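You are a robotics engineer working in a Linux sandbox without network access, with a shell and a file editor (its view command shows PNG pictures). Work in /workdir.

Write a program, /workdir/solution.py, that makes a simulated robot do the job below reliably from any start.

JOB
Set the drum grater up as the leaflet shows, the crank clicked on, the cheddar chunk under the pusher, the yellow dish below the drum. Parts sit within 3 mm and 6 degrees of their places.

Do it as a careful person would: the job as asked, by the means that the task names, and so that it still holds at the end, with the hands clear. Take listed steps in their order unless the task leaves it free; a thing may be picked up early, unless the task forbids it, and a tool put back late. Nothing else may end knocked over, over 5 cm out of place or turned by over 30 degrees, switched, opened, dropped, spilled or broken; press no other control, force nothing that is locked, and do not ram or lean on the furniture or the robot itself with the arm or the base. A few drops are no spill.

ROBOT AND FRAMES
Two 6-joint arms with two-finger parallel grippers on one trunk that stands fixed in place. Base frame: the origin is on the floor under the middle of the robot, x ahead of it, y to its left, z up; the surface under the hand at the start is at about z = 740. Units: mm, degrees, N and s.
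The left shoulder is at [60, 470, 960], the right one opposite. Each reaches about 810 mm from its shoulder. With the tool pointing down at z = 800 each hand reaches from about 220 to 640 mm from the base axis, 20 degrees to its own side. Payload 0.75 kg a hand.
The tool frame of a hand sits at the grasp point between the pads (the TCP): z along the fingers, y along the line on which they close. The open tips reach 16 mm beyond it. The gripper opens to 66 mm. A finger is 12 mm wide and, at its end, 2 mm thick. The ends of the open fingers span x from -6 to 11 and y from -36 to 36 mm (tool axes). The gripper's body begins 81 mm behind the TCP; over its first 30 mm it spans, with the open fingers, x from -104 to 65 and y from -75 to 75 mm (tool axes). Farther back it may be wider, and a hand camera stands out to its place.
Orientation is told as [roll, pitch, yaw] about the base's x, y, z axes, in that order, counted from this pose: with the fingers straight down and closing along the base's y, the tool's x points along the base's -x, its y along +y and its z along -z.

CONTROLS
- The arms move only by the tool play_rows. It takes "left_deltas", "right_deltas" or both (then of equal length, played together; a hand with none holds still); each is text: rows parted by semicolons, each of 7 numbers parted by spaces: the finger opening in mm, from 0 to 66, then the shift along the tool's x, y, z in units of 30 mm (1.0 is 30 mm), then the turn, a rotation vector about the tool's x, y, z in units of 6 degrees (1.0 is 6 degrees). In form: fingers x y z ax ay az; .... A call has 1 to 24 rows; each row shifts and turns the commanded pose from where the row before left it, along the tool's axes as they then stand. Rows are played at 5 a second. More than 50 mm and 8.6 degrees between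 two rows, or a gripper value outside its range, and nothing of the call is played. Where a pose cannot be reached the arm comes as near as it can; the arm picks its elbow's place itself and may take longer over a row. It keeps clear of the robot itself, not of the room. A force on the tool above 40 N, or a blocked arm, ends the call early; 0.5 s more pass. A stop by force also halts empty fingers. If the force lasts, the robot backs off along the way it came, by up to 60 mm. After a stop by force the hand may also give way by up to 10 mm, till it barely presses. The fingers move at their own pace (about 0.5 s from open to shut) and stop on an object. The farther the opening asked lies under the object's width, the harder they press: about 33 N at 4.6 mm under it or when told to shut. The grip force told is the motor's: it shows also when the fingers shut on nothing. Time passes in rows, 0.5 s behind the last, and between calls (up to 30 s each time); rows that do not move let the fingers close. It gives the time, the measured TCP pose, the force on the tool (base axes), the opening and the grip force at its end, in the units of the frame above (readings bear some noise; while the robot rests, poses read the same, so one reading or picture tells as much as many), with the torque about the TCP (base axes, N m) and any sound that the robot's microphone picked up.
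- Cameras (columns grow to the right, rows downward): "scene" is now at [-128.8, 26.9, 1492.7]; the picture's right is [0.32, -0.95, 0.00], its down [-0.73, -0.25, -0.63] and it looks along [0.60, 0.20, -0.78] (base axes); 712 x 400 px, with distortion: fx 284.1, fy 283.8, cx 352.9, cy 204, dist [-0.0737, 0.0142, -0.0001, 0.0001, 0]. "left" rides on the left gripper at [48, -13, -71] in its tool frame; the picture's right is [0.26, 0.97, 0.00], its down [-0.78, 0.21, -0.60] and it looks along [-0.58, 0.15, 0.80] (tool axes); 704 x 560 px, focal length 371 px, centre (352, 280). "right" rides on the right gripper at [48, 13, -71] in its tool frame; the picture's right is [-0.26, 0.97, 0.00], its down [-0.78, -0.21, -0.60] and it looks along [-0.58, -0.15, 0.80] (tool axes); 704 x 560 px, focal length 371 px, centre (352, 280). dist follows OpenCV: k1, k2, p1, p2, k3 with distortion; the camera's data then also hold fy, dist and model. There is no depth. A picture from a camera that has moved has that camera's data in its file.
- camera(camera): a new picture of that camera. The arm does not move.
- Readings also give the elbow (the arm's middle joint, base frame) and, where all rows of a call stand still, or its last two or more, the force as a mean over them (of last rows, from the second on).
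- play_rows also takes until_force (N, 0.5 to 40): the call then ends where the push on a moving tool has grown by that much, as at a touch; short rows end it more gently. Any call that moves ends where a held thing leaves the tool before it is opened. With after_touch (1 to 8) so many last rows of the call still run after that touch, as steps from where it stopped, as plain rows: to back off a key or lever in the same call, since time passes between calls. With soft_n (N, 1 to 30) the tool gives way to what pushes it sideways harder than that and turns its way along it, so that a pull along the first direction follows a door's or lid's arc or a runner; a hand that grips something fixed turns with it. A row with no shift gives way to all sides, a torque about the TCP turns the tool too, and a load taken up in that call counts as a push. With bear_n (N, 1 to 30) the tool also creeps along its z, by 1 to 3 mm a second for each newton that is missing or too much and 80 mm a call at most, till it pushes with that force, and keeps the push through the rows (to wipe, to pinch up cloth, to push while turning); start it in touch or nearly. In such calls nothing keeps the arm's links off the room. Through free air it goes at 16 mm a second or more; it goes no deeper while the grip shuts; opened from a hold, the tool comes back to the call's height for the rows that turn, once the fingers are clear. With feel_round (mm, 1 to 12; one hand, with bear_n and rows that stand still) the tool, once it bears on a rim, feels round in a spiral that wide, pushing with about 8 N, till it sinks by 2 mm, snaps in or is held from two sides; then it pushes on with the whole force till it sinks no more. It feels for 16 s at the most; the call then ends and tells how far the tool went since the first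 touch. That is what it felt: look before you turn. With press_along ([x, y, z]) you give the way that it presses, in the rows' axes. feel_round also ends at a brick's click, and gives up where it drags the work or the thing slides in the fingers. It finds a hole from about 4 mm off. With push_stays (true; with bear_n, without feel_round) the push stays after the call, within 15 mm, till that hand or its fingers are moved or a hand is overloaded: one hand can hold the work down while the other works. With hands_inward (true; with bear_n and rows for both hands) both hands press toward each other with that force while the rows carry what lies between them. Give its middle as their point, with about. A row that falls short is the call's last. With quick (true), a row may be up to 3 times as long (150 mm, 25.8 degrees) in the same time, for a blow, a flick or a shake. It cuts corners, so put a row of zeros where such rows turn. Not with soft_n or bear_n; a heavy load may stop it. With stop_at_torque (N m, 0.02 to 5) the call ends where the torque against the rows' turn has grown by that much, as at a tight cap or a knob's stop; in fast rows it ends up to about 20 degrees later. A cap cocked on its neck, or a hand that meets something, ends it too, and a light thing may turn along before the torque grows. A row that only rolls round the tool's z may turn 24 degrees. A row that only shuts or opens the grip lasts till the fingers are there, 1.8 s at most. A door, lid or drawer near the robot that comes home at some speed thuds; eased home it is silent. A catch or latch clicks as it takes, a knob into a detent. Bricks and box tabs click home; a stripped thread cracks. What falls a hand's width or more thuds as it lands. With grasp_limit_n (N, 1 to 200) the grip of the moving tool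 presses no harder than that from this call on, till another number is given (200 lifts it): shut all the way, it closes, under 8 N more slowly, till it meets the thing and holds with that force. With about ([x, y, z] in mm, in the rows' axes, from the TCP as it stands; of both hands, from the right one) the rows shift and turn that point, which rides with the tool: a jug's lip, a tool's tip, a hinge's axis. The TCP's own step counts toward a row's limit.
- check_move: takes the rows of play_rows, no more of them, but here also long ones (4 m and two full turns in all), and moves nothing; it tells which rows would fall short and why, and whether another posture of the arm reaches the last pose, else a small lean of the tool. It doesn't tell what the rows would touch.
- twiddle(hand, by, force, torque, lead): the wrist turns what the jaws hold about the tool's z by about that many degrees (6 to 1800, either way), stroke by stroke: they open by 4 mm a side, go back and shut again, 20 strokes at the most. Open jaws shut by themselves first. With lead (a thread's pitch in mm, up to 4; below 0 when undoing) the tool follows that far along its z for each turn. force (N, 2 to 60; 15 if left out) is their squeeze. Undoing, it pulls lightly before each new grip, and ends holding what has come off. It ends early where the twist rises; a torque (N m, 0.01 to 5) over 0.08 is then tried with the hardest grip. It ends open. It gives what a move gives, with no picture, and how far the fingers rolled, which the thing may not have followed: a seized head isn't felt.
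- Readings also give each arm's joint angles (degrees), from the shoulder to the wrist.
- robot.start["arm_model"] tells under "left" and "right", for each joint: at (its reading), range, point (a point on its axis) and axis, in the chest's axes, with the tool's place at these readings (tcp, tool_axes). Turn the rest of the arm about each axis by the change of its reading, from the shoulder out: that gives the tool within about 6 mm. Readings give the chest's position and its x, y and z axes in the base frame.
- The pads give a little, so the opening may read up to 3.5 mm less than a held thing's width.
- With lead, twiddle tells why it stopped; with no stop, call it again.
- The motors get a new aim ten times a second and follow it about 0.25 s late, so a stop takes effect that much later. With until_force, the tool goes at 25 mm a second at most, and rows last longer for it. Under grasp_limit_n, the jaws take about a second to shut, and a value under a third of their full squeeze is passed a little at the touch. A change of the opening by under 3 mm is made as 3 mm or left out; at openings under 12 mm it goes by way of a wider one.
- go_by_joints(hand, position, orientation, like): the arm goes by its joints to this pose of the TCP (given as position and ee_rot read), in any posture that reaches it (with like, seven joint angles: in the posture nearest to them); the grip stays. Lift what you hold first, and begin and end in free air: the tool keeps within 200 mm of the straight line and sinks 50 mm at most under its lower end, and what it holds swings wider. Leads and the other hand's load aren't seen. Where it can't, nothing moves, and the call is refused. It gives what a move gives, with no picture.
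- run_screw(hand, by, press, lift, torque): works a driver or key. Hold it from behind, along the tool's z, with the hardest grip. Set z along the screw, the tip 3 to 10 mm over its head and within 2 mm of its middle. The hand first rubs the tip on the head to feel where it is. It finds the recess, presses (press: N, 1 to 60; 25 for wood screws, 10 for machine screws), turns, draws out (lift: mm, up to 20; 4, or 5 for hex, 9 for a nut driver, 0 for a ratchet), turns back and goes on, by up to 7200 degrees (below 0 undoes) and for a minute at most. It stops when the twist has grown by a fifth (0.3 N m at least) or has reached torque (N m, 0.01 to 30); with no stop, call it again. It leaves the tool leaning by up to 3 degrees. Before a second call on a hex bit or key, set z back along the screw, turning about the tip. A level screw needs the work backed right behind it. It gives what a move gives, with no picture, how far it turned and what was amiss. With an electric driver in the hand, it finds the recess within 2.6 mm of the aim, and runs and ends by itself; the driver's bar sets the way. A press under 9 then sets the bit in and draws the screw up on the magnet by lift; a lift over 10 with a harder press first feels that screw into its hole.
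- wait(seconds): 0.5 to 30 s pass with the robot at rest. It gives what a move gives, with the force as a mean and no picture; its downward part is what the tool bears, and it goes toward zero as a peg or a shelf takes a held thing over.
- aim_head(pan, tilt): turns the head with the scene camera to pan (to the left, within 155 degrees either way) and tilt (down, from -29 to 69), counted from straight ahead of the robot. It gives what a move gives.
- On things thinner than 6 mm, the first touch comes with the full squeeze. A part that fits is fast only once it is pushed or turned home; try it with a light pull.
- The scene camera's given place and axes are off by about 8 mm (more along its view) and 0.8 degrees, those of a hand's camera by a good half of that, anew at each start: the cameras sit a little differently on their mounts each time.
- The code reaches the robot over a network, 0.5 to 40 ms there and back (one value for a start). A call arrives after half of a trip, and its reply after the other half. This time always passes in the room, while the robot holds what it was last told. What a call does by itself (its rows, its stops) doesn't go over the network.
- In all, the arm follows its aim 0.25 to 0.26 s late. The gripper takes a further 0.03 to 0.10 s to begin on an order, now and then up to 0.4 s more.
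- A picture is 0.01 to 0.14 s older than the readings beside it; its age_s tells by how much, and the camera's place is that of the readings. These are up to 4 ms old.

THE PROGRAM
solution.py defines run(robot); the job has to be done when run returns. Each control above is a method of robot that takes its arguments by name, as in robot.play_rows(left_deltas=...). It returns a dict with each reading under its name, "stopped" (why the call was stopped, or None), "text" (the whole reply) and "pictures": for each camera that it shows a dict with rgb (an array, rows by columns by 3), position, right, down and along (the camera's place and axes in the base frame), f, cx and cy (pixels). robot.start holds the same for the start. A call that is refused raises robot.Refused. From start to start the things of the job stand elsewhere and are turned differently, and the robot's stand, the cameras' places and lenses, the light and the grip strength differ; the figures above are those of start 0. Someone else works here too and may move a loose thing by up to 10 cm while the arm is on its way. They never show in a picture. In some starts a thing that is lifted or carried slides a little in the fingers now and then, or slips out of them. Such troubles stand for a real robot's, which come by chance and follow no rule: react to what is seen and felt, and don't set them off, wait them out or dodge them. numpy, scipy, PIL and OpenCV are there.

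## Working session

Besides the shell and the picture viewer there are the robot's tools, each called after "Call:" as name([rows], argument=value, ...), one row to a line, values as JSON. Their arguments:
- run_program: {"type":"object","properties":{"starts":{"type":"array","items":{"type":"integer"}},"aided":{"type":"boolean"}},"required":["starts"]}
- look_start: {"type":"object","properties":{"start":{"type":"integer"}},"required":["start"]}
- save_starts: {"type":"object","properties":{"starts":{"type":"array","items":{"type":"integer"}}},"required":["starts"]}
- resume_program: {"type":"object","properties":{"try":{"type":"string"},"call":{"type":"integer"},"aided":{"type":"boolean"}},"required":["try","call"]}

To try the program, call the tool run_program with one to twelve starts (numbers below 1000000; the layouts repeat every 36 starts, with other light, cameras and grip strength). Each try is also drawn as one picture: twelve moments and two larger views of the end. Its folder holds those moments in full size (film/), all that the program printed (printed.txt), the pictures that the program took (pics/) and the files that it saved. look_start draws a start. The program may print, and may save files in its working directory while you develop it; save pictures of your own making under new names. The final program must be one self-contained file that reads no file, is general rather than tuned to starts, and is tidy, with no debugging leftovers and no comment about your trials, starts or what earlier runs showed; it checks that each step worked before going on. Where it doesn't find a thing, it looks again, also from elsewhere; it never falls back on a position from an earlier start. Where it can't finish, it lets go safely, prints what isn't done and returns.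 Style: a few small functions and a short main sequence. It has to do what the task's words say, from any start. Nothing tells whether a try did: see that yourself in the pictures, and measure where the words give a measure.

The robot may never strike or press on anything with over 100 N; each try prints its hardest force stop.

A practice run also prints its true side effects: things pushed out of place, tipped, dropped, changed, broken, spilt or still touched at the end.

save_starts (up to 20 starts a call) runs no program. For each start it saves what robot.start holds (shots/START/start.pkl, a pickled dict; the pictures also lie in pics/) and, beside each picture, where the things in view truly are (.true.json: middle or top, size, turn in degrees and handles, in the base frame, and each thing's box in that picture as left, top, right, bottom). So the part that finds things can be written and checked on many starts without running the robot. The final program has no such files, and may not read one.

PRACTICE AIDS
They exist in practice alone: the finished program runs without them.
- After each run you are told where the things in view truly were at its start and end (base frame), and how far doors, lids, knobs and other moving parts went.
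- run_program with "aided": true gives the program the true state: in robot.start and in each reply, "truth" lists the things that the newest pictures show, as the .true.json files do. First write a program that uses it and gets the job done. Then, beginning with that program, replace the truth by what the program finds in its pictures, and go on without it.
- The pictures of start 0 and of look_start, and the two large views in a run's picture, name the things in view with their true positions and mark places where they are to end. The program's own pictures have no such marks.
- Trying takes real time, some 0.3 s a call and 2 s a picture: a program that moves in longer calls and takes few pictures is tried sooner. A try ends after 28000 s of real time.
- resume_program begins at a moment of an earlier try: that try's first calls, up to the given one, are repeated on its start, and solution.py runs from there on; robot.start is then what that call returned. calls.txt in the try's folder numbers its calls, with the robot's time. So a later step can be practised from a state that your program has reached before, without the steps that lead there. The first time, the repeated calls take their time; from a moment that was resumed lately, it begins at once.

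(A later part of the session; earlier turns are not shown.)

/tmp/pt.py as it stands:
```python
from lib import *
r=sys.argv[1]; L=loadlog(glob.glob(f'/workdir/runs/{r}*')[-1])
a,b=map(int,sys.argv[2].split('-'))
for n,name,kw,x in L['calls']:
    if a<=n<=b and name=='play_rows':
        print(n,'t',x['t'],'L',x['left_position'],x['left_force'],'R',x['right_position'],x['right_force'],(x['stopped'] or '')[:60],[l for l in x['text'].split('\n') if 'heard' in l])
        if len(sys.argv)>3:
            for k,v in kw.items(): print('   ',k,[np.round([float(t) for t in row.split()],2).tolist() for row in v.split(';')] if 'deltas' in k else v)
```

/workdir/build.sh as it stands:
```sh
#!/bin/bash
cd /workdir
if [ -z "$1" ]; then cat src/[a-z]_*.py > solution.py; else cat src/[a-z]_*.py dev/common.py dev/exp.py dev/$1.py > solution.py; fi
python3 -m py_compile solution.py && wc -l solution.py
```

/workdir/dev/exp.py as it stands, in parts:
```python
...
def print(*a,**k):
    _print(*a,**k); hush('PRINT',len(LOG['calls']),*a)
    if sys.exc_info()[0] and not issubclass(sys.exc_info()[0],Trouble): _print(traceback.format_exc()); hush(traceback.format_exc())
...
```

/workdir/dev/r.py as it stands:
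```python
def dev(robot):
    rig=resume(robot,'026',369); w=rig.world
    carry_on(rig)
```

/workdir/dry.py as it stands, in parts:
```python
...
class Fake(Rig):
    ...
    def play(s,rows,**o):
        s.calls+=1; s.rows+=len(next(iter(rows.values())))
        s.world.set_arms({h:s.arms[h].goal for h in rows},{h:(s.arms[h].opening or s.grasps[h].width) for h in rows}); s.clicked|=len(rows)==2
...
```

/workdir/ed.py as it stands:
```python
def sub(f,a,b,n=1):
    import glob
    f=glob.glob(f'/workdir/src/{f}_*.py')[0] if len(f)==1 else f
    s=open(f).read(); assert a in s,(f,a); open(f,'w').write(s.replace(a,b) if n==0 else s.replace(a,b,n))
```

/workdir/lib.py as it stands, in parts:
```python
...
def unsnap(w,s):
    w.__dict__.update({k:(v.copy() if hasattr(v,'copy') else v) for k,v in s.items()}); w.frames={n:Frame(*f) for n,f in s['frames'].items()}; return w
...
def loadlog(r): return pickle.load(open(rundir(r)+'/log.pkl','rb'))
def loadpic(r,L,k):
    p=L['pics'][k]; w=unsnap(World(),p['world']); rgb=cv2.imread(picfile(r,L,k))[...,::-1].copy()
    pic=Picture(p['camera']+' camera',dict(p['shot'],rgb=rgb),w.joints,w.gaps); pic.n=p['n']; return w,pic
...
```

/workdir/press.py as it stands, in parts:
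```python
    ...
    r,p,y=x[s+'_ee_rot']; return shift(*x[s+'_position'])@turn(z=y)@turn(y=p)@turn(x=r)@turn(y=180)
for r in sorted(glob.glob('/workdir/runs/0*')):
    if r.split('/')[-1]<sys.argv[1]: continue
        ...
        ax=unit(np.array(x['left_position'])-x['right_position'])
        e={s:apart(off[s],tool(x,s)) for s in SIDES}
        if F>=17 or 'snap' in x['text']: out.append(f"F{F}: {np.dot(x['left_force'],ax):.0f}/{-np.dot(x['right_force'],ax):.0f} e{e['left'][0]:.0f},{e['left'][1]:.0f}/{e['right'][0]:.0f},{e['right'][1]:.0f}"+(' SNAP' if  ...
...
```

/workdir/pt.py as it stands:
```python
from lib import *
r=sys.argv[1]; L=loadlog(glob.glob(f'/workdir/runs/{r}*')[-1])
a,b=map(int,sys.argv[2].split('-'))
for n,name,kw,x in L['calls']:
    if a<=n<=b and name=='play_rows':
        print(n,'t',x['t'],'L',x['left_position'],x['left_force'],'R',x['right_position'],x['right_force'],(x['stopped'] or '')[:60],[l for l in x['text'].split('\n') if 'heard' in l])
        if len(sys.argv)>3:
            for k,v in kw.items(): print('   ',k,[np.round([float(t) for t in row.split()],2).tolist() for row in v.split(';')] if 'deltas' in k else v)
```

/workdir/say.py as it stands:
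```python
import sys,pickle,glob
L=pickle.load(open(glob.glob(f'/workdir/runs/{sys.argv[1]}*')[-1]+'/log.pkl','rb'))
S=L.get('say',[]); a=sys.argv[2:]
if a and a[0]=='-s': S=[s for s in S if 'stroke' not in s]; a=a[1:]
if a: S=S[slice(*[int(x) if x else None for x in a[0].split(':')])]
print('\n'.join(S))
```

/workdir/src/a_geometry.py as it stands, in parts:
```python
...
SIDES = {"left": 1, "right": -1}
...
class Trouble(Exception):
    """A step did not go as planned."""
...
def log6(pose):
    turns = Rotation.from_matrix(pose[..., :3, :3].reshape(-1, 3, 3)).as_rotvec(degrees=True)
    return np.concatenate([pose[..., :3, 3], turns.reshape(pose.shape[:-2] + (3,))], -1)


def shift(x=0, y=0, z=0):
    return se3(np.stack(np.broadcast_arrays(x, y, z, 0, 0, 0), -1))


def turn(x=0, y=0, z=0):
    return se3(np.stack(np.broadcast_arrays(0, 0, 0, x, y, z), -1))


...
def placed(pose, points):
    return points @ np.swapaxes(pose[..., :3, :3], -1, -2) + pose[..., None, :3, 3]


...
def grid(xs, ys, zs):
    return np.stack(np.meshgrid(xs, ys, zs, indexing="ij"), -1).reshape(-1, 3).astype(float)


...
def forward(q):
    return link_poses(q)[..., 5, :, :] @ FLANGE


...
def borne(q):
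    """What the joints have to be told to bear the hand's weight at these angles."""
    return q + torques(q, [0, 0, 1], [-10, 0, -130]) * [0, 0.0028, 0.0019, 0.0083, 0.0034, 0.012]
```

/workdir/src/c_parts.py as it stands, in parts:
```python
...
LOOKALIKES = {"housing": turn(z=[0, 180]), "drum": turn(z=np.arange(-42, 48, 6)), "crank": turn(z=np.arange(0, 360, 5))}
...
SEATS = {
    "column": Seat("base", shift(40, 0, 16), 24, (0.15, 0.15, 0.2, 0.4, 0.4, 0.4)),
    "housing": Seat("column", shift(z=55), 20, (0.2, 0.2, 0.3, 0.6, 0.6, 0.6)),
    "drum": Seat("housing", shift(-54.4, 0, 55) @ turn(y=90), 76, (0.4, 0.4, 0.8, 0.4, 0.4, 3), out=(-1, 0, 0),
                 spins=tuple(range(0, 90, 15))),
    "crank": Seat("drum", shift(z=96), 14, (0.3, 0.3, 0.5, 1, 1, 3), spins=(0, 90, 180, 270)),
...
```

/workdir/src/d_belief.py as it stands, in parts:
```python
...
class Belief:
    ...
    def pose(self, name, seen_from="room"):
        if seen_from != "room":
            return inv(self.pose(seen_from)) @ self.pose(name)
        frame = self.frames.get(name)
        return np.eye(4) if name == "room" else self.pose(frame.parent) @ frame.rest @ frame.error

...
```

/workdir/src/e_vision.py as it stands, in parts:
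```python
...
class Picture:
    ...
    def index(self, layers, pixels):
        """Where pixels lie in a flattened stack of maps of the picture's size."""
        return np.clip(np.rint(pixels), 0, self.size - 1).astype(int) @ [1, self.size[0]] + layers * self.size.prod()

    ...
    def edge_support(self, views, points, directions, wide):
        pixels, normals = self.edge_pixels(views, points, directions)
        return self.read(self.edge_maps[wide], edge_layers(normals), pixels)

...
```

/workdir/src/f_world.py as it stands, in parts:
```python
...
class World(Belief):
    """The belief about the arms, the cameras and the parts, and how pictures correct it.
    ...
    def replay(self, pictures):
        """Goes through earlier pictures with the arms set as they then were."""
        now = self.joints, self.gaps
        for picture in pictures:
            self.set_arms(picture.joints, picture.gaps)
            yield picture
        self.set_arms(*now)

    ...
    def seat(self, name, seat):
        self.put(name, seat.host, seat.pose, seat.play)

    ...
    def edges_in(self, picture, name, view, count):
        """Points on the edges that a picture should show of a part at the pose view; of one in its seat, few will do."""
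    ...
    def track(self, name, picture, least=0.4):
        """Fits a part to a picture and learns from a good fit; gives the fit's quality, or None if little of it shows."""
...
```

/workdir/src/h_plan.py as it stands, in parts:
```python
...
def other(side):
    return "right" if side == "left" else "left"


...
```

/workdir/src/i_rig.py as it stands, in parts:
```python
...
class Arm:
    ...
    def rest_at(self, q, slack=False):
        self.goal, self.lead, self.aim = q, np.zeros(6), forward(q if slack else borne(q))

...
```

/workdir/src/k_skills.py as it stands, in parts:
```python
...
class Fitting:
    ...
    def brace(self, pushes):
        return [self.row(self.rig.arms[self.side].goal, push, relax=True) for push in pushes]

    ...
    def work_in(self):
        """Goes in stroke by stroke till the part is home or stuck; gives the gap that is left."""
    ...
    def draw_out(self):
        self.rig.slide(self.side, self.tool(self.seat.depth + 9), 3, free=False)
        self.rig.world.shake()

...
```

```bash
cd /workdir && sed -e 's|e={s:apart(off\[s\],tool(x,s)) for s in SIDES}|e={s:apart(off[s],tool(x,s)) for s in SIDES}; J={s:inverse(inv(SHOULDERS[s])@off[s])-inverse(inv(SHOULDERS[s])@tool(x,s)) for s in SIDES}\n        if F>=27: print(r[-8:],F,*[(J[s].round(1).tolist()) for s in SIDES],(x["stopped"] or "")[:22],inverse(inv(SHOULDERS["left"])@off["left"]).round())|' -e 's/    if out: print.*//' press.py > /tmp/press2.py && cp /tmp/press2.py press2.py && python3 press2.py 020 | cut -c1-200; grep -h -i "blocked" runs/031_start150/calls.txt | head -3 | cut -c1-400; python3 - <<'EOF'
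import pickle
L=pickle.load(open('/workdir/runs/031_start150/log.pkl','rb'))
for n,name,kw,x in L['calls']:
    if n in (353,354): print(x['text'][:900]); print()
EOF
```

```text
_start47 27 [-5.9, -0.4, -1.1, -3.3, -1.4, 0.0] [6.2, -0.4, -1.3, 0.6, 1.2, 0.3]  [-42.  34.  75. -12.  52.  55.]
_start47 32 [0.6, -0.1, 0.3, 1.3, 0.2, -0.1] [-0.7, 0.0, 0.1, -0.8, -0.1, 0.4]  [-36.  34.  76.  -7.  53.  54.]
_start72 27 [-4.6, -0.3, -0.6, -2.1, 0.4, 0.2] [6.8, -0.2, -0.2, 1.5, 0.8, -0.2]  [-30.  44.  78. -77.  49. 103.]
start110 27 [-5.7, -0.1, -0.3, -1.8, 0.5, -0.0] [5.8, -0.5, -0.6, 2.4, 0.5, -0.8]  [-20.  50.  74. -80.  70. 122.]
start110 32 [-6.6, -0.0, -0.4, -2.1, 0.6, 0.0] [6.8, -0.4, -1.0, 2.6, 0.7, -0.8] stopped in row 5 (left [-21.  50.  74. -80.  71. 122.]
start112 27 [6.3, 0.1, -0.2, 3.6, 0.6, -0.0] [5.1, 0.6, 1.4, -1.5, 2.1, -0.6]  [ -78.   42.   73.   56.   64. -100.]
start150 27 [-7.0, -0.2, -0.5, -1.6, 1.5, -0.1] [5.1, -0.3, -0.6, 2.3, -0.0, -0.7] stopped in row 5 (left [-33.  46.  70. -65.  41. 134.]
start150 27 [-7.0, -0.3, -0.4, -1.2, 1.4, -0.5] [5.2, -0.1, -0.5, 2.2, -0.1, -0.3] stopped in row 5 (left [-32.  47.  68. -63.  43. 131.]
start150 27 [-7.2, -0.3, -0.6, -3.0, -0.8, 0.4] [5.6, -0.4, -0.4, 1.9, 0.2, 0.5]  [-43.  45.  61.  -2.  40.  68.]
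start150 32 [-8.4, -0.5, -0.7, -3.5, -1.2, 0.6] [6.6, -0.5, -0.6, 2.2, 0.2, 0.4] stopped in row 3 (left [-44.  45.  61.  -3.  40.  68.]
start151 27 [-5.4, -0.4, -1.2, -3.0, -1.2, -0.1] [5.4, -0.0, -0.7, 0.2, 0.5, 0.3]  [-47.  40.  68. -23.  45.  67.]
start152 27 [-5.5, -0.5, -0.6, -2.2, 0.4, 0.3] [6.0, 0.1, -0.4, 0.4, 0.7, 0.0]  [-36.  53.  59. -72.  51.  96.]
start155 27 [-5.4, -0.2, -1.2, -2.7, -1.6, 0.0] [5.4, -0.1, -1.0, 2.2, 0.2, -0.1]  [-42.  32.  78.  -9.  48.  54.]
start157 27 [-5.0, -0.4, -1.1, -2.5, -1.6, 0.1] [5.9, -0.1, -0.5, -0.7, 0.2, 0.2]  [ -45.   37.   71.   -3.   50. -131.]
t: 740.9
left_position: [585.9, 91.7, 869.7]
left_ee_rot: [43.5, -34.1, -130.8]
left_force: [3.8, 14.8, 0.1]
left_mean force: [3.39, 14.34, -0.21]
left_wrist_torque: [0.46, -0.1, 0.05]
left_finger_gap: 54.5
left_grip_force: 30.6
left_joint angles: [25.5, 46.3, 0.0, 70.3, 63.3, 39.8, -134.1]
left_elbow: [293.0, 359.0, 1123.9]
right_position: [581.8, -18.5, 867.0]
right_ee_rot: [1.0, 60.0, -100.4]
right_force: [-3.5, -16.0, 0.2]
right_mean force: [-4.97, -16.52, 0.11]
right_wrist_torque: [-0.32, -0.12, 0.16]
right_finger_gap: 23.0
right_grip_force: 30.7
right_joint angles: [30.0, 56.6, 0.0, 54.7, 68.4, 44.2, 88.9]
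right_elbow: [305.0, -328.0, 1075.0]
left joints allow a turn about the tool's z of: [40.0, -310.0]
right joints allow a turn about the tool's z of: [80.0, -260.0]
chest position: [0.1, -0.1, 960.1]
chest axes: [[1.0, 0.0, 0.0], [0.0, 1.0, 0.0], [0.0, 0.0, 1.0]]
head pan, tilt: [

t: 742.5
left_position: [585.3, 91.4, 869.6]
left_ee_rot: [43.5, -34.4, -130.6]
left_force: [0.1, 0.5, -0.5]
left_mean force: [-0.21, 18.96, -1.16]
left_wrist_torque: [0.01, 0.02, 0.15]
left_finger_gap: 54.5
left_grip_force: 30.7
left_joint angles: [25.6, 46.3, 0.0, 70.5, 63.7, 39.8, -134.1]
left_elbow: [293.0, 359.0, 1123.9]
right_position: [581.5, -18.9, 867.5]
right_ee_rot: [0.7, 60.1, -100.6]
right_force: [-6.0, -3.6, -0.1]
right_mean force: [-5.81, -19.92, -0.45]
right_wrist_torque: [0.09, -0.04, -0.07]
right_finger_gap: 23.0
right_grip_force: 30.9
right_joint angles: [30.0, 56.6, 0.0, 54.6, 68.5, 44.4, 88.9]
right_elbow: [305.1, -329.1, 1075.9]
left joints allow a turn about the tool's z of: [40.0, -310.0]
right joints allow a turn about the tool's z of: [80.0, -260.0]
chest position: [0.1, -0.1, 960.1]
chest axes: [[1.0, 0.0, 0.0], [0.0, 1.0, 0.0], [0.0, 0.0, 1.0]]
head pan, tilt:
```

```bash
cd /workdir && python3 say.py 031_start155 | grep -v ^parts | cut -c1-130 | grep -A42 "does not go in" | head -60; cat > /tmp/q.py <<'EOF'
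from lib import *
L=loadlog(glob.glob('/workdir/runs/031_start155')[-1])
for p in L['pics']:
    if 150<p['n']<400:
        w=unsnap(World(),p['world']); M=w.pose('drum'); d=inv(SEATS['drum'].pose)@w.pose('drum','housing')
        q=[f"{n}:{t:.2f}" for k,n,t,_ in L['tracks'] if k==L['pics'].index(p) and t and n in('drum','crank')][:2]
        if p['n']<235 or p['n']>330: print(p['n'],p['camera'],w.frames['drum'].parent,log6(d).round(1),q)
EOF
cp /tmp/q.py q.py; python3 q.py
```

```text
PRINT 292 Looking again: the crank does not go in.
 [293] hold drum True 54.5 q0.72 0.7 -0.0 -0.8 0.1 2.7 0.2
 [297] hold crank True 22.8 q0.93 0.2 -0.3 1.5 -1.8 0.3 -0.1
plan crank right 0 tilt 76 14 w 24.2 sk 0 at -5.5 -0.6 20.3 to [520. -75. 740.]
 [300] hold crank True 22.8 q0.78 0.5 -0.3 0.7 -1.4 0.2 -0.0
[305 t=632] == down
[329 t=703] == survey
  turn drum lead 111
plan crank right 2 tilt 29 60 w 24.2 sk 0 at -6.6 -0.0 17.4 to [505.  36. 865.]
 [342] hold crank True 23.0 q0.96 -0.2 -0.0 0.1 -0.0 -1.2 0.7
 [345] hold crank True 23.0 q0.87 -0.4 0.0 -0.1 -0.5 -2.1 0.5
[345 t=738] == fetched crank
 [349] lined -0.1 1.0 22.0 0.0 -1.8 0.4 sd 0.4 0.4 0.3 0.5 0.3 1.5
guide drum left 0 tilt 18 sk 0
  [366] stroke 11.0 F0: 0.1 -0.3 12.8 0.0 0.0 -0.6 | -3.4 -1.5 -1.9
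  [367] stroke 7.8 F0: -0.4 -1.1 11.0 0.1 -0.1 -0.3 | 0.5 -1.7 -0.5
  [368] stroke 6.0 F2.5: -1.2 -0.3 2.7 -0.4 0.1 0.3 | 2.9 1.9 -1.1
  [369] stroke -1.0 F0: -0.6 -0.7 2.6 -0.2 -0.4 -0.5 | -1.9 -1.8 -0.3
  [370] stroke -1.0 F2.5: 0.3 -0.7 2.0 0.2 0.3 -0.7 | 9.6 5.0 -2.1
 [371] hold crank True 23.0 q0.83 0.0 -0.1 -0.2 -0.8 0.9 0.7
[376] TEXT None heard: snap
  turn crank lead 1181
guide drum left 0 tilt 21 sk 0
turned by 3.2 now -0.0
[396 t=831] == turned
  turn crank lead 1131
hangs 0.3
[399 t=840] == crank
plan cheddar left 1 tilt 30 29 w 38 sk 0 at 0.0 0.9 40.6 to [504.  80. 894.]
 [411] hold cheddar True 37.8 q0.93 -0.2 -0.2 0.1 -0.1 -0.2 -0.1
 [413] hold cheddar True 37.8 q0.98 -0.1 -0.2 -0.1 -0.1 0.0 -0.1
[413 t=866] == fetched cheddar
 [418] lined 0.7 -0.3 26.4 0.3 -0.0 -0.5 sd 0.3 0.3 0.2 0.3 0.3 0.4
  [420] stroke 16.3 F0: 0.7 1.2 11.9 0.3 -0.3 -0.0 | -1.8 2.6 -2.0
  [421] stroke 6.9 F0: 0.4 0.5 5.4 0.3 -0.3 0.2 | -6.6 7.6 -3.7
  [422] stroke 0.4 F0: -0.4 -0.1 -0.4 0.0 0.1 0.1 | 2.2 -1.8 -0.5
 [423] hold cheddar True 37.8 q0.99 0.2 -0.2 -0.3 -0.1 0.2 0.1
 [427] seated cheddar -1.1 0.3 -1.2 -0.8 2.5 -2.5
[427 t=887] == cheddar
plan chute left 1 tilt 29 30 w 48.9 sk 0 at 0.0 -0.6 51.0 to [504.  78. 900.]
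 [440] hold chute True 47.8 q0.91 -1.0 -0.0 -0.6 0.4 0.2 -0.1
 [442] hold chute True 47.8 q0.85 -0.9 0.0 -0.8 0.5 0.1 -0.1
[442 t=912] == fetched chute
153 right housing [  0.  -0.   0.   0.   0. 180.] ['drum:1.00']
154 left housing [  0.1  -0.2   0.5  -0.1   0.1 179.7] ['drum:0.88']
158 right housing [  0.2  -0.1   0.2  -0.    0.1 179. ] ['drum:0.29', 'drum:0.47']
161 right housing [  0.9  -0.7   0.6   0.4  -0.2 164.9] ['crank:0.94']
163 right housing [  0.9  -0.7   0.6   0.4  -0.2 164.9] ['crank:0.94']
169 right housing [  0.9  -0.7   0.6   0.4  -0.2 164.9] ['crank:0.91']
172 right housing [  0.9  -0.7   0.6   0.4  -0.2 164.9] ['crank:0.96']
177 right housing [  0.9  -0.7   0.6   0.4  -0.2 164.9] ['crank:0.91']
180 right housing [  0.9  -0.7   0.6   0.4  -0.2 164.9] ['crank:0.99']
182 right housing [  0.9  -0.7   0.6   0.4  -0.2 164.9] ['crank:0.97']
188 right housing [  0.9  -0.7   0.6   0.4  -0.2 164.9] ['crank:0.80', 'crank:0.83']
191 right housing [  0.9  -0.7   0.6   0.4  -0.2 164.9] ['crank:0.97']
194 left housing [  0.9  -0.7   0.6   0.4  -0.2 164.9] ['drum:0.58', 'crank:0.93']
195 right housing [  0.8  -0.7   0.7   0.3  -0.1 167.1] ['crank:0.97']
198 left housing [  0.8  -0.7   0.8   0.3  -0.1 167.1] ['drum:0.70']
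200 left housing [  1.1  -0.4   0.7   0.2  -0.2 167. ] ['drum:0.69']
204 left left [  0.3   0.    0.7   0.1  -0.  167.4] ['drum:0.76']
205 right left [  0.6   0.    0.4  -0.    0.  167.3] ['crank:0.98']
212 right left [ -0.5   5.5  -6.3  -0.4   1.6 167.1] ['crank:0.96']
214 left left [ -0.7   1.   -0.7  -0.2   0.2 167.3] ['drum:0.77']
215 right left [ -0.4   0.8  -0.9  -0.2   0.1 167.7] ['crank:0.94']
223 right left [ -0.1   6.4  -8.2  -0.    1.  167.8] ['crank:0.97']
225 left left [ -0.3   2.6  -2.3  -0.    0.1 167.8] ['drum:0.73']
226 right left [  0.2   0.6  -2.8  -0.8   0.6 169. ] ['crank:0.97']
331 right housing [  0.   -0.1  -1.2   0.2  -0.1 171. ] ['drum:0.52', 'drum:0.44']
334 right housing [  0.2  -0.   -0.8   0.4  -0.2 177.3] ['crank:0.96']
336 right housing [  0.2  -0.   -0.8   0.4  -0.2 177.3] ['crank:0.97']
342 right housing [  0.2  -0.   -0.8   0.4  -0.2 177.3] ['crank:0.96']
345 right housing [  0.2  -0.   -0.8   0.4  -0.2 177.3] ['crank:0.87']
348 left housing [  0.2  -0.   -0.8   0.4  -0.2 177.3] ['drum:0.83', 'crank:0.92']
349 right housing [  0.3  -0.2  -0.9   0.4  -0.1 177. ] ['crank:0.85']
352 left housing [  0.3  -0.2  -0.8   0.3  -0.2 177. ] ['drum:0.64']
354 left housing [  0.4  -0.1  -1.    0.3  -0.2 177. ] ['drum:0.70']
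360 left left [  0.1   0.   -0.7   0.1  -0.  177.1] ['drum:0.76']
361 right left [  0.5   0.1  -1.7   0.3   0.6 177. ] ['crank:0.86']
371 right left [ -0.4   1.6  -3.4   0.1   1.3 177.1] ['crank:0.83']
384 right housing [  0.  -0.  -0.  -0.   0. 177.] ['crank:0.63', 'crank:0.67']
387 left housing [  0.2  -0.1   0.2   0.5  -0.3 176.8] ['drum:0.71']
389 left housing [  0.2  -0.1   0.1   0.6  -0.2 176.9] ['drum:0.74']
399 right housing [   0.3   -0.2   -0.1   -0.7    0.2 -180. ] ['crank:0.69', 'crank:0.71']
```

```bash
cd /workdir && cat show.py | head -30; python3 show.py 031_start155 158,194,331,348 drum 420 4
```

```text
# show.py run n1,n2,... [part to centre on|-] [size] [cols] [raw]
from lib import *
r=sys.argv[1]; L=loadlog(r); part=sys.argv[3] if len(sys.argv)>3 else '-'; size=int(sys.argv[4]) if len(sys.argv)>4 else 400; cols=int(sys.argv[5]) if len(sys.argv)>5 else 3
ns=[p['n'] for p in L['pics']]
if sys.argv[2]=='l':
    for k,p in enumerate(L['pics']): print(p['n'],p['camera'],' '.join(f'{n[:3]}{q:.2f}' for kk,n,q,_ in L['tracks'] if kk==k and q is not None))
    sys.exit()
a=sys.argv[2]; sel=[k for k,n in enumerate(ns) if (int(a.split('-')[0])<=n<=int(a.split('-')[1]) if '-' in a else n in list(map(int,a.split(','))))]
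ims=[]
for k in sel:
    w,pic=loadpic(r,L,k); Q={}
    for kk,n,q,v in L['tracks']:
        if kk==k: w.add_part(n,w.pose(pic.camera)@v,[0]*6); Q[n]=q
    if part=='-': sc=size/560; im=draw(w,pic,None if len(sys.argv)<7 else [''][:0] or None,sc) if len(sys.argv)<7 else cv2.resize(pic.rgb[...,::-1].copy(),None,fx=sc,fy=sc); c=None
    else:
        P=placed(w.pose(part,pic.camera),SHAPES[part].centre[None])[0]; rad=SHAPES[part].radius*1.25*pic.f/max(P[2],80); sc=min(size/2/rad,4); c=pic.project(P)*sc
        im=draw(w,pic,None,sc) if len(sys.argv)<7 else cv2.resize(pic.rgb[...,::-1].copy(),None,fx=sc,fy=sc,interpolation=cv2.INTER_CUBIC)
    up=w.pose(pic.camera)[2,:2]; ang=np.degrees(np.arctan2(up[0],-up[1]))
    if c is None: c=np.array(im.shape[1::-1])/2; ang=np.round(ang/180)*180; out=im.shape[1::-1]
    else: out=(size,size)
    M=cv2.getRotationMatrix2D(tuple(map(float,c)),float(ang),1); M[:,2]+=np.array(out)/2-c; im=cv2.warpAffine(im,M,out)
    cv2.putText(im,f"{pic.n} {pic.camera[0]} "+' '.join(f'{n[:3]}{q:.2f}' for n,q in Q.items() if q is not None and (part=='-' or n in(part,SEATS.get(part,SEATS['dish']).host))),(4,14),0,.45,(0,255,0),1,cv2.LINE_AA); ims.append(im)
sheet(ims,cols)
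```

View /workdir/v/a.png

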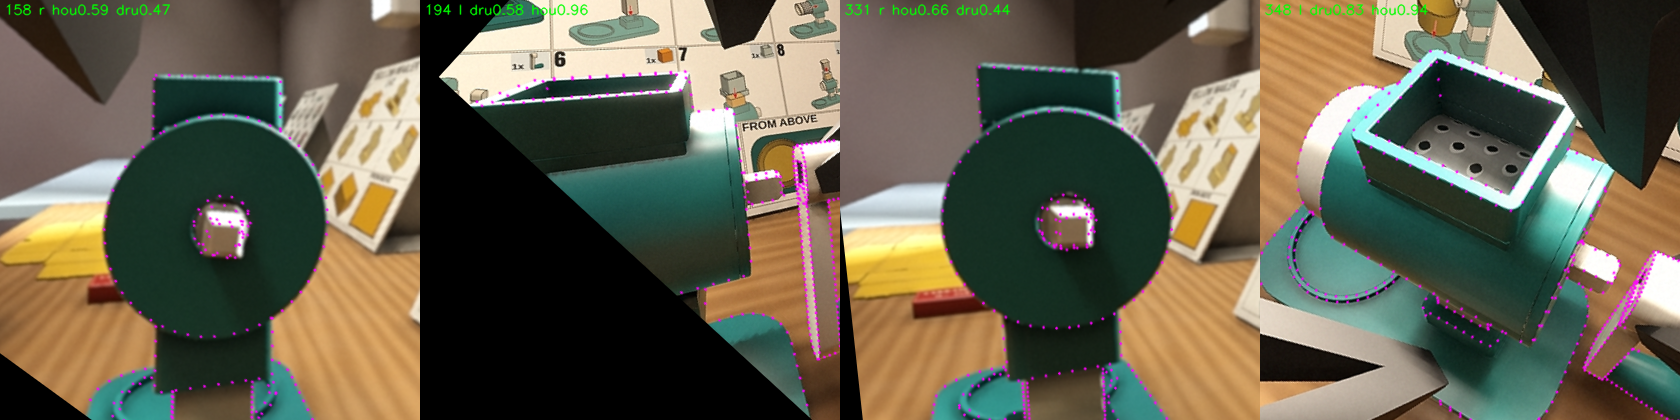

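```bash
cd /workdir && cat > rt.py <<'EOF'
from lib import *
for r in sorted(glob.glob('/workdir/runs/0*')):
    nm=r.split('/')[-1]
    if nm<'028': continue
    try: L=loadlog(r)
    except Exception: continue
    for m in L['marks']:
        if m['label']!='drum': continue
        k=next((k for k,p in enumerate(L['pics']) if p['n']>m['n']),None)
        if k is None: continue
        w,pic=loadpic(nm,L,k)
        for n in ['housing',*w.parts]: w.track(n,pic) if n!='drum' else 0
        turns=turn(z=np.arange(-42,48,3)); views=w.pose('drum',pic.camera)@turns
        seen=[w.edges_in(pic,'drum',v,600) for v in views]
        old=np.array([(pic.edge_support(v,*e,False)-.25).sum() for v,e in zip(views,seen)])
        N=shift(*grid(*[np.linspace(-2,2,9)]*2,0).T)
        new=np.array([(pic.edge_support(v@N,*e,False)-.25).sum(1).max() for v,e in zip(views,seen)])
        print(nm,pic.n,'old',-42+3*old.argmax(),round(old.max()-np.median(old)),'new',-42+3*new.argmax(),round(new.max()-np.median(new)),'pts',len(seen[0][0]),'d',round(norm(placed(views[0],np.array([[0,0,110.]])))))
EOF
python3 rt.py
```

```text
028_start72 163 old 6 88 new 3 107 pts 440 d 157
028_start73 159 old 9 80 new 9 91 pts 431 d 159
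029_start74 257 old -18 79 new -9 85 pts 456 d 152
029_start76 160 old -3 109 new -3 108 pts 435 d 163
030_start110 299 old -12 91 new -9 85 pts 448 d 155
030_start112 155 old 6 88 new 6 93 pts 457 d 163
030_start118 387 old 3 82 new 6 94 pts 455 d 160
031_start149 174 old -3 90 new -6 99 pts 448 d 150
031_start150 267 old 3 87 new 0 90 pts 471 d 159
031_start150 444 old 0 67 new 6 71 pts 437 d 154
031_start150 580 old 3 90 new 0 89 pts 447 d 167
031_start151 158 old -6 79 new -6 86 pts 439 d 159
031_start152 259 old -3 91 new -3 98 pts 441 d 161
031_start155 158 old -21 46 new -9 81 pts 465 d 161
031_start157 166 old -3 86 new -6 92 pts 435 d 159
```

```bash
cd /workdir && cat > /tmp/e2.py <<'EOF'
from ed import sub
sub('f', '''        turns, votes = LOOKALIKES[name], 0
        for picture in self.replay(pictures):
            views = self.pose(name, picture.camera) @ turns
            seen = [self.edges_in(picture, name, view, 600) for view in views]
            votes += np.array([(picture.edge_support(view, *edges, False) - 0.25).sum() for view, edges in zip(views, seen)])
''', '''        turns, nudges, votes = LOOKALIKES[name], shift(*grid(*[np.linspace(-2, 2, 9)] * 2, 0).T), 0
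        for picture in self.replay(pictures):
            supports = (picture.edge_support(view @ nudges, *self.edges_in(picture, name, view, 600), False)
                        for view in self.pose(name, picture.camera) @ turns)
            votes += np.array([(support - 0.25).sum(1).max() for support in supports])
''')
sub('h', 'swing / 6,', 'swing / 5.5,')
sub('k', '''        rig, helper = self.rig, other(self.side)
        for attempt in range(8):''', '''        rig, helper, twist = self.rig, other(self.side), 8
        for attempt in range(8):''')
sub('k', '''            if self.work_in() < within or rig.clicked:
                return
            self.draw_out()
''', '''            if (gap := self.work_in()) < within or rig.clicked:
                return
            self.draw_out()
            if self.name == "crank" and gap < self.seat.depth - 2 and attempt % 2:  # on the square shaft, but askew
                self.seat, twist = replace(self.seat, pose=self.seat.pose @ turn(z=twist)), -twist - np.copysign(8, twist)
''')
sub('m', '''    """Presses the crank and the drum toward each other, harder and harder, till the crank clicks."""
    force = 2
    while not rig.clicked and force < 42:
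        force += 5
        rig.play({fitting.side: fitting.brace(force + np.array([-3, -1, 0, 0, 0])) for fitting in fittings})
    rig.play({fitting.side: fitting.brace(np.linspace(force, 0, 6)) for fitting in fittings})
    if not rig.clicked:
        raise Trouble("the crank did not click")
''', '''    """Presses the crank and the drum toward each other in ever firmer pushes, till the crank clicks."""
    for force in range(18, 46, 5):
        if rig.clicked:
            return
        ramp = np.linspace(0, force, 7)
        with suppress(Trouble):
            rig.play({fitting.side: fitting.brace(np.r_[ramp[1:], force, ramp[::-1], 0]) for fitting in fittings})
    if not rig.clicked:
        raise Trouble("the crank did not click")
''')
EOF
PYTHONPATH=. python3 /tmp/e2.py && cat res.sh && ./res.sh 031_start150 325 'fitting=Fitting(rig,"crank","right",rig.world.nearest_seat("crank")); fitting.line_up(); fitting.backing=hold_drum(rig,"right"); look(rig,"right","housing","drum","crank"); fitting.insert(within=6); press_together(rig,fitting,fitting.backing); fitting.let_go(); fitting.backing.let_go(); hang_crank(rig)'
```

```text
#!/bin/bash
# res.sh RUN N [code]
cd /workdir
echo "def dev(robot):
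    rig=resume(robot,'$1',$2); w=rig.world
    ${3:-carry_on(rig)}" > dev/r.py; ./build.sh r
2342 solution.py
```

```bash
cd /workdir && cat > /tmp/e3.py <<'EOF'
from ed import sub
sub('k', '''gap < self.seat.depth - 2 and attempt % 2:''', '''gap < self.seat.depth - 2 and attempt:''')
EOF
PYTHONPATH=. python3 /tmp/e3.py && ./res.sh 031_start150 325 'fitting=Fitting(rig,"crank","right",rig.world.nearest_seat("crank")); fitting.line_up(); fitting.backing=hold_drum(rig,"right"); look(rig,"right","housing","drum","crank"); fitting.insert(within=6); press_together(rig,fitting,fitting.backing); fitting.let_go(); fitting.backing.let_go(); hang_crank(rig)'
```

```text
2342 solution.py
```

Call:
resume_program(try="031_start150", call=325)

```text
start 150: the program ran to its end; ended at 799 s after 54 calls; force stops 0; side effects: none; picture: runs/032_start150/film.png
truly, at the start (base frame, mm): grater base middle [592.0, 80.0, 760.0], turned -99.0 degrees; grater column middle [416.0, -82.0, 777.0], turned -54.0 degrees; grater housing middle [457.0, 25.0, 790.0], turned -40.0 degrees; shredding drum middle [486.0, 283.0, 795.0], turned -42.0 degrees; cheddar chunk middle [447.0, 179.0, 761.0], turned 42.0 degrees; feed chute middle [507.0, -143.0, 770.0], turned -169.0 degrees; food pusher middle [350.0, 71.0, 773.0], turned 111.0 degrees; yellow dish middle [344.0, 192.0, 761.0], turned -90.0 degrees; grater crank middle [608.0, -109.0, 752.0], turned -123.0 degrees; cinnamon tin middle [485.0, 420.0, 748.0], turned 0.0 degrees; yellow mailer right inner wall middle [441.0, 527.0, 741.0], turned to 0.0 degrees (shut 90.0, open 0.0)
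truly, at the end (base frame, mm): grater base middle [592.0, 80.0, 760.0], turned -99.0 degrees; grater column middle [585.0, 41.0, 793.0], turned 79.0 degrees; grater housing middle [585.0, 41.0, 861.0], turned -101.0 degrees; shredding drum middle [586.0, 41.0, 865.0], turned -12.0 degrees; cheddar chunk middle [447.0, 179.0, 761.0], turned 42.0 degrees; feed chute middle [507.0, -143.0, 770.0], turned -169.0 degrees; food pusher middle [389.0, 300.0, 773.0], turned 10.0 degrees; yellow dish middle [344.0, 192.0, 761.0], turned -90.0 degrees; grater crank middle [573.0, -21.0, 831.0], turned 151.0 degrees; leaflet middle [798.0, 78.0, 873.0], turned -84.0 degrees; cinnamon tin middle [485.0, 420.0, 748.0], turned 0.0 degrees; yellow mailer right inner wall middle [441.0, 527.0, 741.0], turned to 0.0 degrees (shut 90.0, open 0.0); yellow mailer right wall top middle [441.0, 559.0, 741.0], turned to 0.0 degrees (shut 90.0, open 0.0); yellow mailer right outer wall middle [441.0, 592.0, 741.0], turned to -0.0 degrees (shut 90.0, open 0.0); yellow mailer right front ear middle [358.0, 601.0, 741.0], turned to -0.0 degrees (shut 90.0, open 0.0); yellow mailer right back ear middle [523.0, 601.0, 741.0], turned to 0.0 degrees (shut 90.0, open 0.0)
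truly, parts that move: yellow mailer right inner wall turns from 90 (shut) to 0 (open) degrees: 0 at the start, 0 to 0 on the way, 0 at the end; yellow mailer right wall top turns from 90 (shut) to 0 (open) degrees: 0 at the start, 0 to 0 on the way, 0 at the end; yellow mailer right outer wall turns from 90 (shut) to 0 (open) degrees: -0 at the start, -0 to -0 on the way, -0 at the end; yellow mailer right front ear turns from 90 (shut) to 0 (open) degrees: -0 at the start, -0 to -0 on the way, -0 at the end; yellow mailer right back ear turns from 90 (shut) to 0 (open) degrees: 0 at the start, 0 to 0 on the way, 0 at the end; yellow mailer right lid wing turns from 90 (shut) to 0 (open) degrees: 0 at the start, 0 to 0 on the way, 0 at the end
```

```bash
cd /workdir && python3 say.py 032_start150 | grep -v ^parts | cut -c1-170; python3 pt.py 032_start150 348-360
```

```text
 [329] lined -3.6 -0.5 19.0 -0.6 0.1 -0.5 sd 0.3 0.3 0.2 0.4 0.3 1.0
guide drum left 0 tilt 34 sk 0
  [346] stroke 9.1 F0: 0.3 1.0 9.8 0.4 -0.1 -0.3 | -5.5 -2.7 -2.2
  [347] stroke 4.8 F0: 0.8 1.3 5.0 0.0 -0.0 -0.2 | -1.5 0.3 -0.6
  [348] stroke 0.0 F0: 0.8 1.3 1.6 0.2 0.1 -0.2 | -1.0 -1.0 -1.1
  [349] stroke -1.0 F0: 0.9 1.0 1.7 0.3 0.2 -0.1 | 1.2 -1.4 -1.2
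 [350] hold crank True 23.0 q0.95 -0.4 -0.0 -1.1 -0.6 0.8 -0.9
[353] TEXT stopped in row 9 (left hand): the arm was blocked; the commanded pose is now the measured one heard: snap|stopped in row 9 (left hand): the arm was blocked; th
  turn crank lead 1355
guide drum left 0 tilt 54 sk 0
turned by 5.8 now -0.2
[375 t=787] == turned
  turn crank lead 1334
hangs -0.8
[379 t=799] == crank
348 t 727.1 L [590.2, 94.5, 873.9] [-0.9, 2.1, -0.7] R [578.9, -22.1, 865.7] [-1.0, -1.0, -1.1]  []
349 t 729.0 L [591.2, 95.5, 874.0] [-1.9, 1.2, 0.2] R [579.8, -21.2, 865.5] [1.2, -1.4, -1.2]  []
351 t 732.7 L [591.7, 94.8, 874.5] [-1.3, 3.0, 0.5] R [579.7, -21.1, 866.0] [6.0, 3.6, -2.3]  []
352 t 736.2 L [592.0, 94.4, 874.6] [-1.1, 2.1, -1.1] R [579.8, -21.4, 866.1] [-9.5, -5.3, -0.3]  []
353 t 738.4 L [591.8, 92.8, 876.3] [0.5, -0.1, -0.5] R [580.4, -20.7, 868.2] [-5.6, -2.6, -0.4] stopped in row 9 (left hand): the arm was blocked; the comma ['heard: snap']
354 t 739.3 L [591.7, 93.6, 876.2] [-0.4, 1.2, -1.5] R [582.1, -19.2, 879.2] [-2.1, -1.5, -4.2]  []
355 t 741.8 L [591.6, 93.7, 875.8] [2.2, -2.4, -0.1] R [575.3, -66.7, 926.4] [-6.0, -3.5, -0.5]  []
356 t 742.8 L [593.2, 92.0, 887.3] [12.9, -11.2, -2.3] R [575.4, -66.7, 926.6] [-6.5, -3.1, -2.1]  []
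357 t 745.4 L [565.0, 97.6, 952.8] [3.3, -2.3, 0.9] R [575.7, -66.4, 927.1] [-4.9, -2.9, -2.2]  []
358 t 750.8 L [398.2, 378.4, 1066.2] [-0.1, -0.4, -0.9] R [575.8, -66.1, 927.7] [-3.2, -1.6, -1.3]  []
359 t 754.6 L [398.5, 378.3, 1066.4] [0.5, 0.3, 0.2] R [546.3, -83.8, 845.6] [0.8, 0.1, -0.7]  []
```

```bash
cd /workdir && cat > stops.py <<'EOF'
from lib import *
for r in sorted(glob.glob('/workdir/runs/0*')):
    if r.split('/')[-1]<sys.argv[1]: continue
    try: L=loadlog(r)
    except Exception: continue
    calls=[c for c in L['calls'] if c[1]=='play_rows']
    for i,(n,name,kw,x) in enumerate(calls):
        if not x['stopped']: continue
        for s in SIDES:
            if s+'_deltas' not in kw: continue
            nxt=next((c for c in calls[i+1:] if s+'_deltas' in c[2]),None)
            if nxt is None: continue
            rows=np.array([r_.split() for r_ in nxt[2][s+'_deltas'].split(';')],float)
            if len(rows)==2: print(r.split('/')[-1],n,s,x['stopped'][15:60],'| next',nxt[0],'cmd',round(norm(rows[:,1:4].sum(0)*30),1),'moved',np.round(np.array(nxt[3][s+'_position'])-x[s+'_position'],1))
EOF
python3 stops.py 020
```

```text
029_start76 169 right 6 (right hand): the held thing left the tool; | next 170 cmd 19.6 moved [1.2 1.1 4.1]
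030_start110 167 left 17 (left hand): the held thing left the tool; | next 168 cmd 15.9 moved [ 1.2 -0.5  6. ]
030_start110 388 left 5 (left hand): the arm was blocked; the comma | next 395 cmd 18.7 moved [2.  0.  6.2]
030_start110 388 right 5 (left hand): the arm was blocked; the comma | next 390 cmd 27.2 moved [0.6 1.6 9.1]
030_start110 430 right 5 (right hand): the held thing left the tool; | next 431 cmd 17.2 moved [0.1 0.2 4.3]
030_start117 295 left 5 (left hand): the held thing left the tool;  | next 296 cmd 14.9 moved [ 0.8 -1.8  5.6]
030_start118 202 left 6 (left hand): the held thing left the tool;  | next 203 cmd 17.7 moved [ 0.8 -0.7  3.4]
030_start118 293 right 5 (right hand): the held thing left the tool; | next 294 cmd 20.6 moved [ 1.  -0.3  4.6]
031_start150 624 left 3 (left hand): the arm was blocked; the comma | next 626 cmd 23.9 moved [ 1.6 -0.5  5.6]
031_start150 624 right 3 (left hand): the arm was blocked; the comma | next 630 cmd 26.0 moved [2.6 0.6 9.2]
031_start151 301 right 6 (right hand): the held thing left the tool; | next 302 cmd 20.3 moved [1.2 1.2 4.9]
031_start152 110 left 6 (left hand): the held thing left the tool;  | next 111 cmd 18.2 moved [ 0.9 -0.6  5.7]
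032_start150 353 left 9 (left hand): the arm was blocked; the comma | next 356 cmd 23.5 moved [ 1.4 -0.8 11. ]
032_start150 353 right 9 (left hand): the arm was blocked; the comma | next 354 cmd 25.1 moved [ 1.7  1.5 11. ]
```

```bash
cd /workdir && cat > /tmp/e4.py <<'EOF'
from ed import sub
sub('i', '''    def rest_at(self, q, slack=False):
        self.goal, self.lead, self.aim = q, np.zeros(6), forward(q if slack else borne(q))''', '''    def rest_at(self, q):
        self.goal, self.lead, self.aim = q, np.zeros(6), forward(borne(q))''')
sub('i', '''rest_at(self.world.joints[side], slack=bool(self.reply["stopped"]))''', '''rest_at(self.world.joints[side])''')
EOF
PYTHONPATH=. python3 /tmp/e4.py && ./build.sh main && ls runs/031_start149 | head
```

```text
2340 solution.py
calls.txt
film
film.png
log.pkl
pics
printed.txt
solution.py
```

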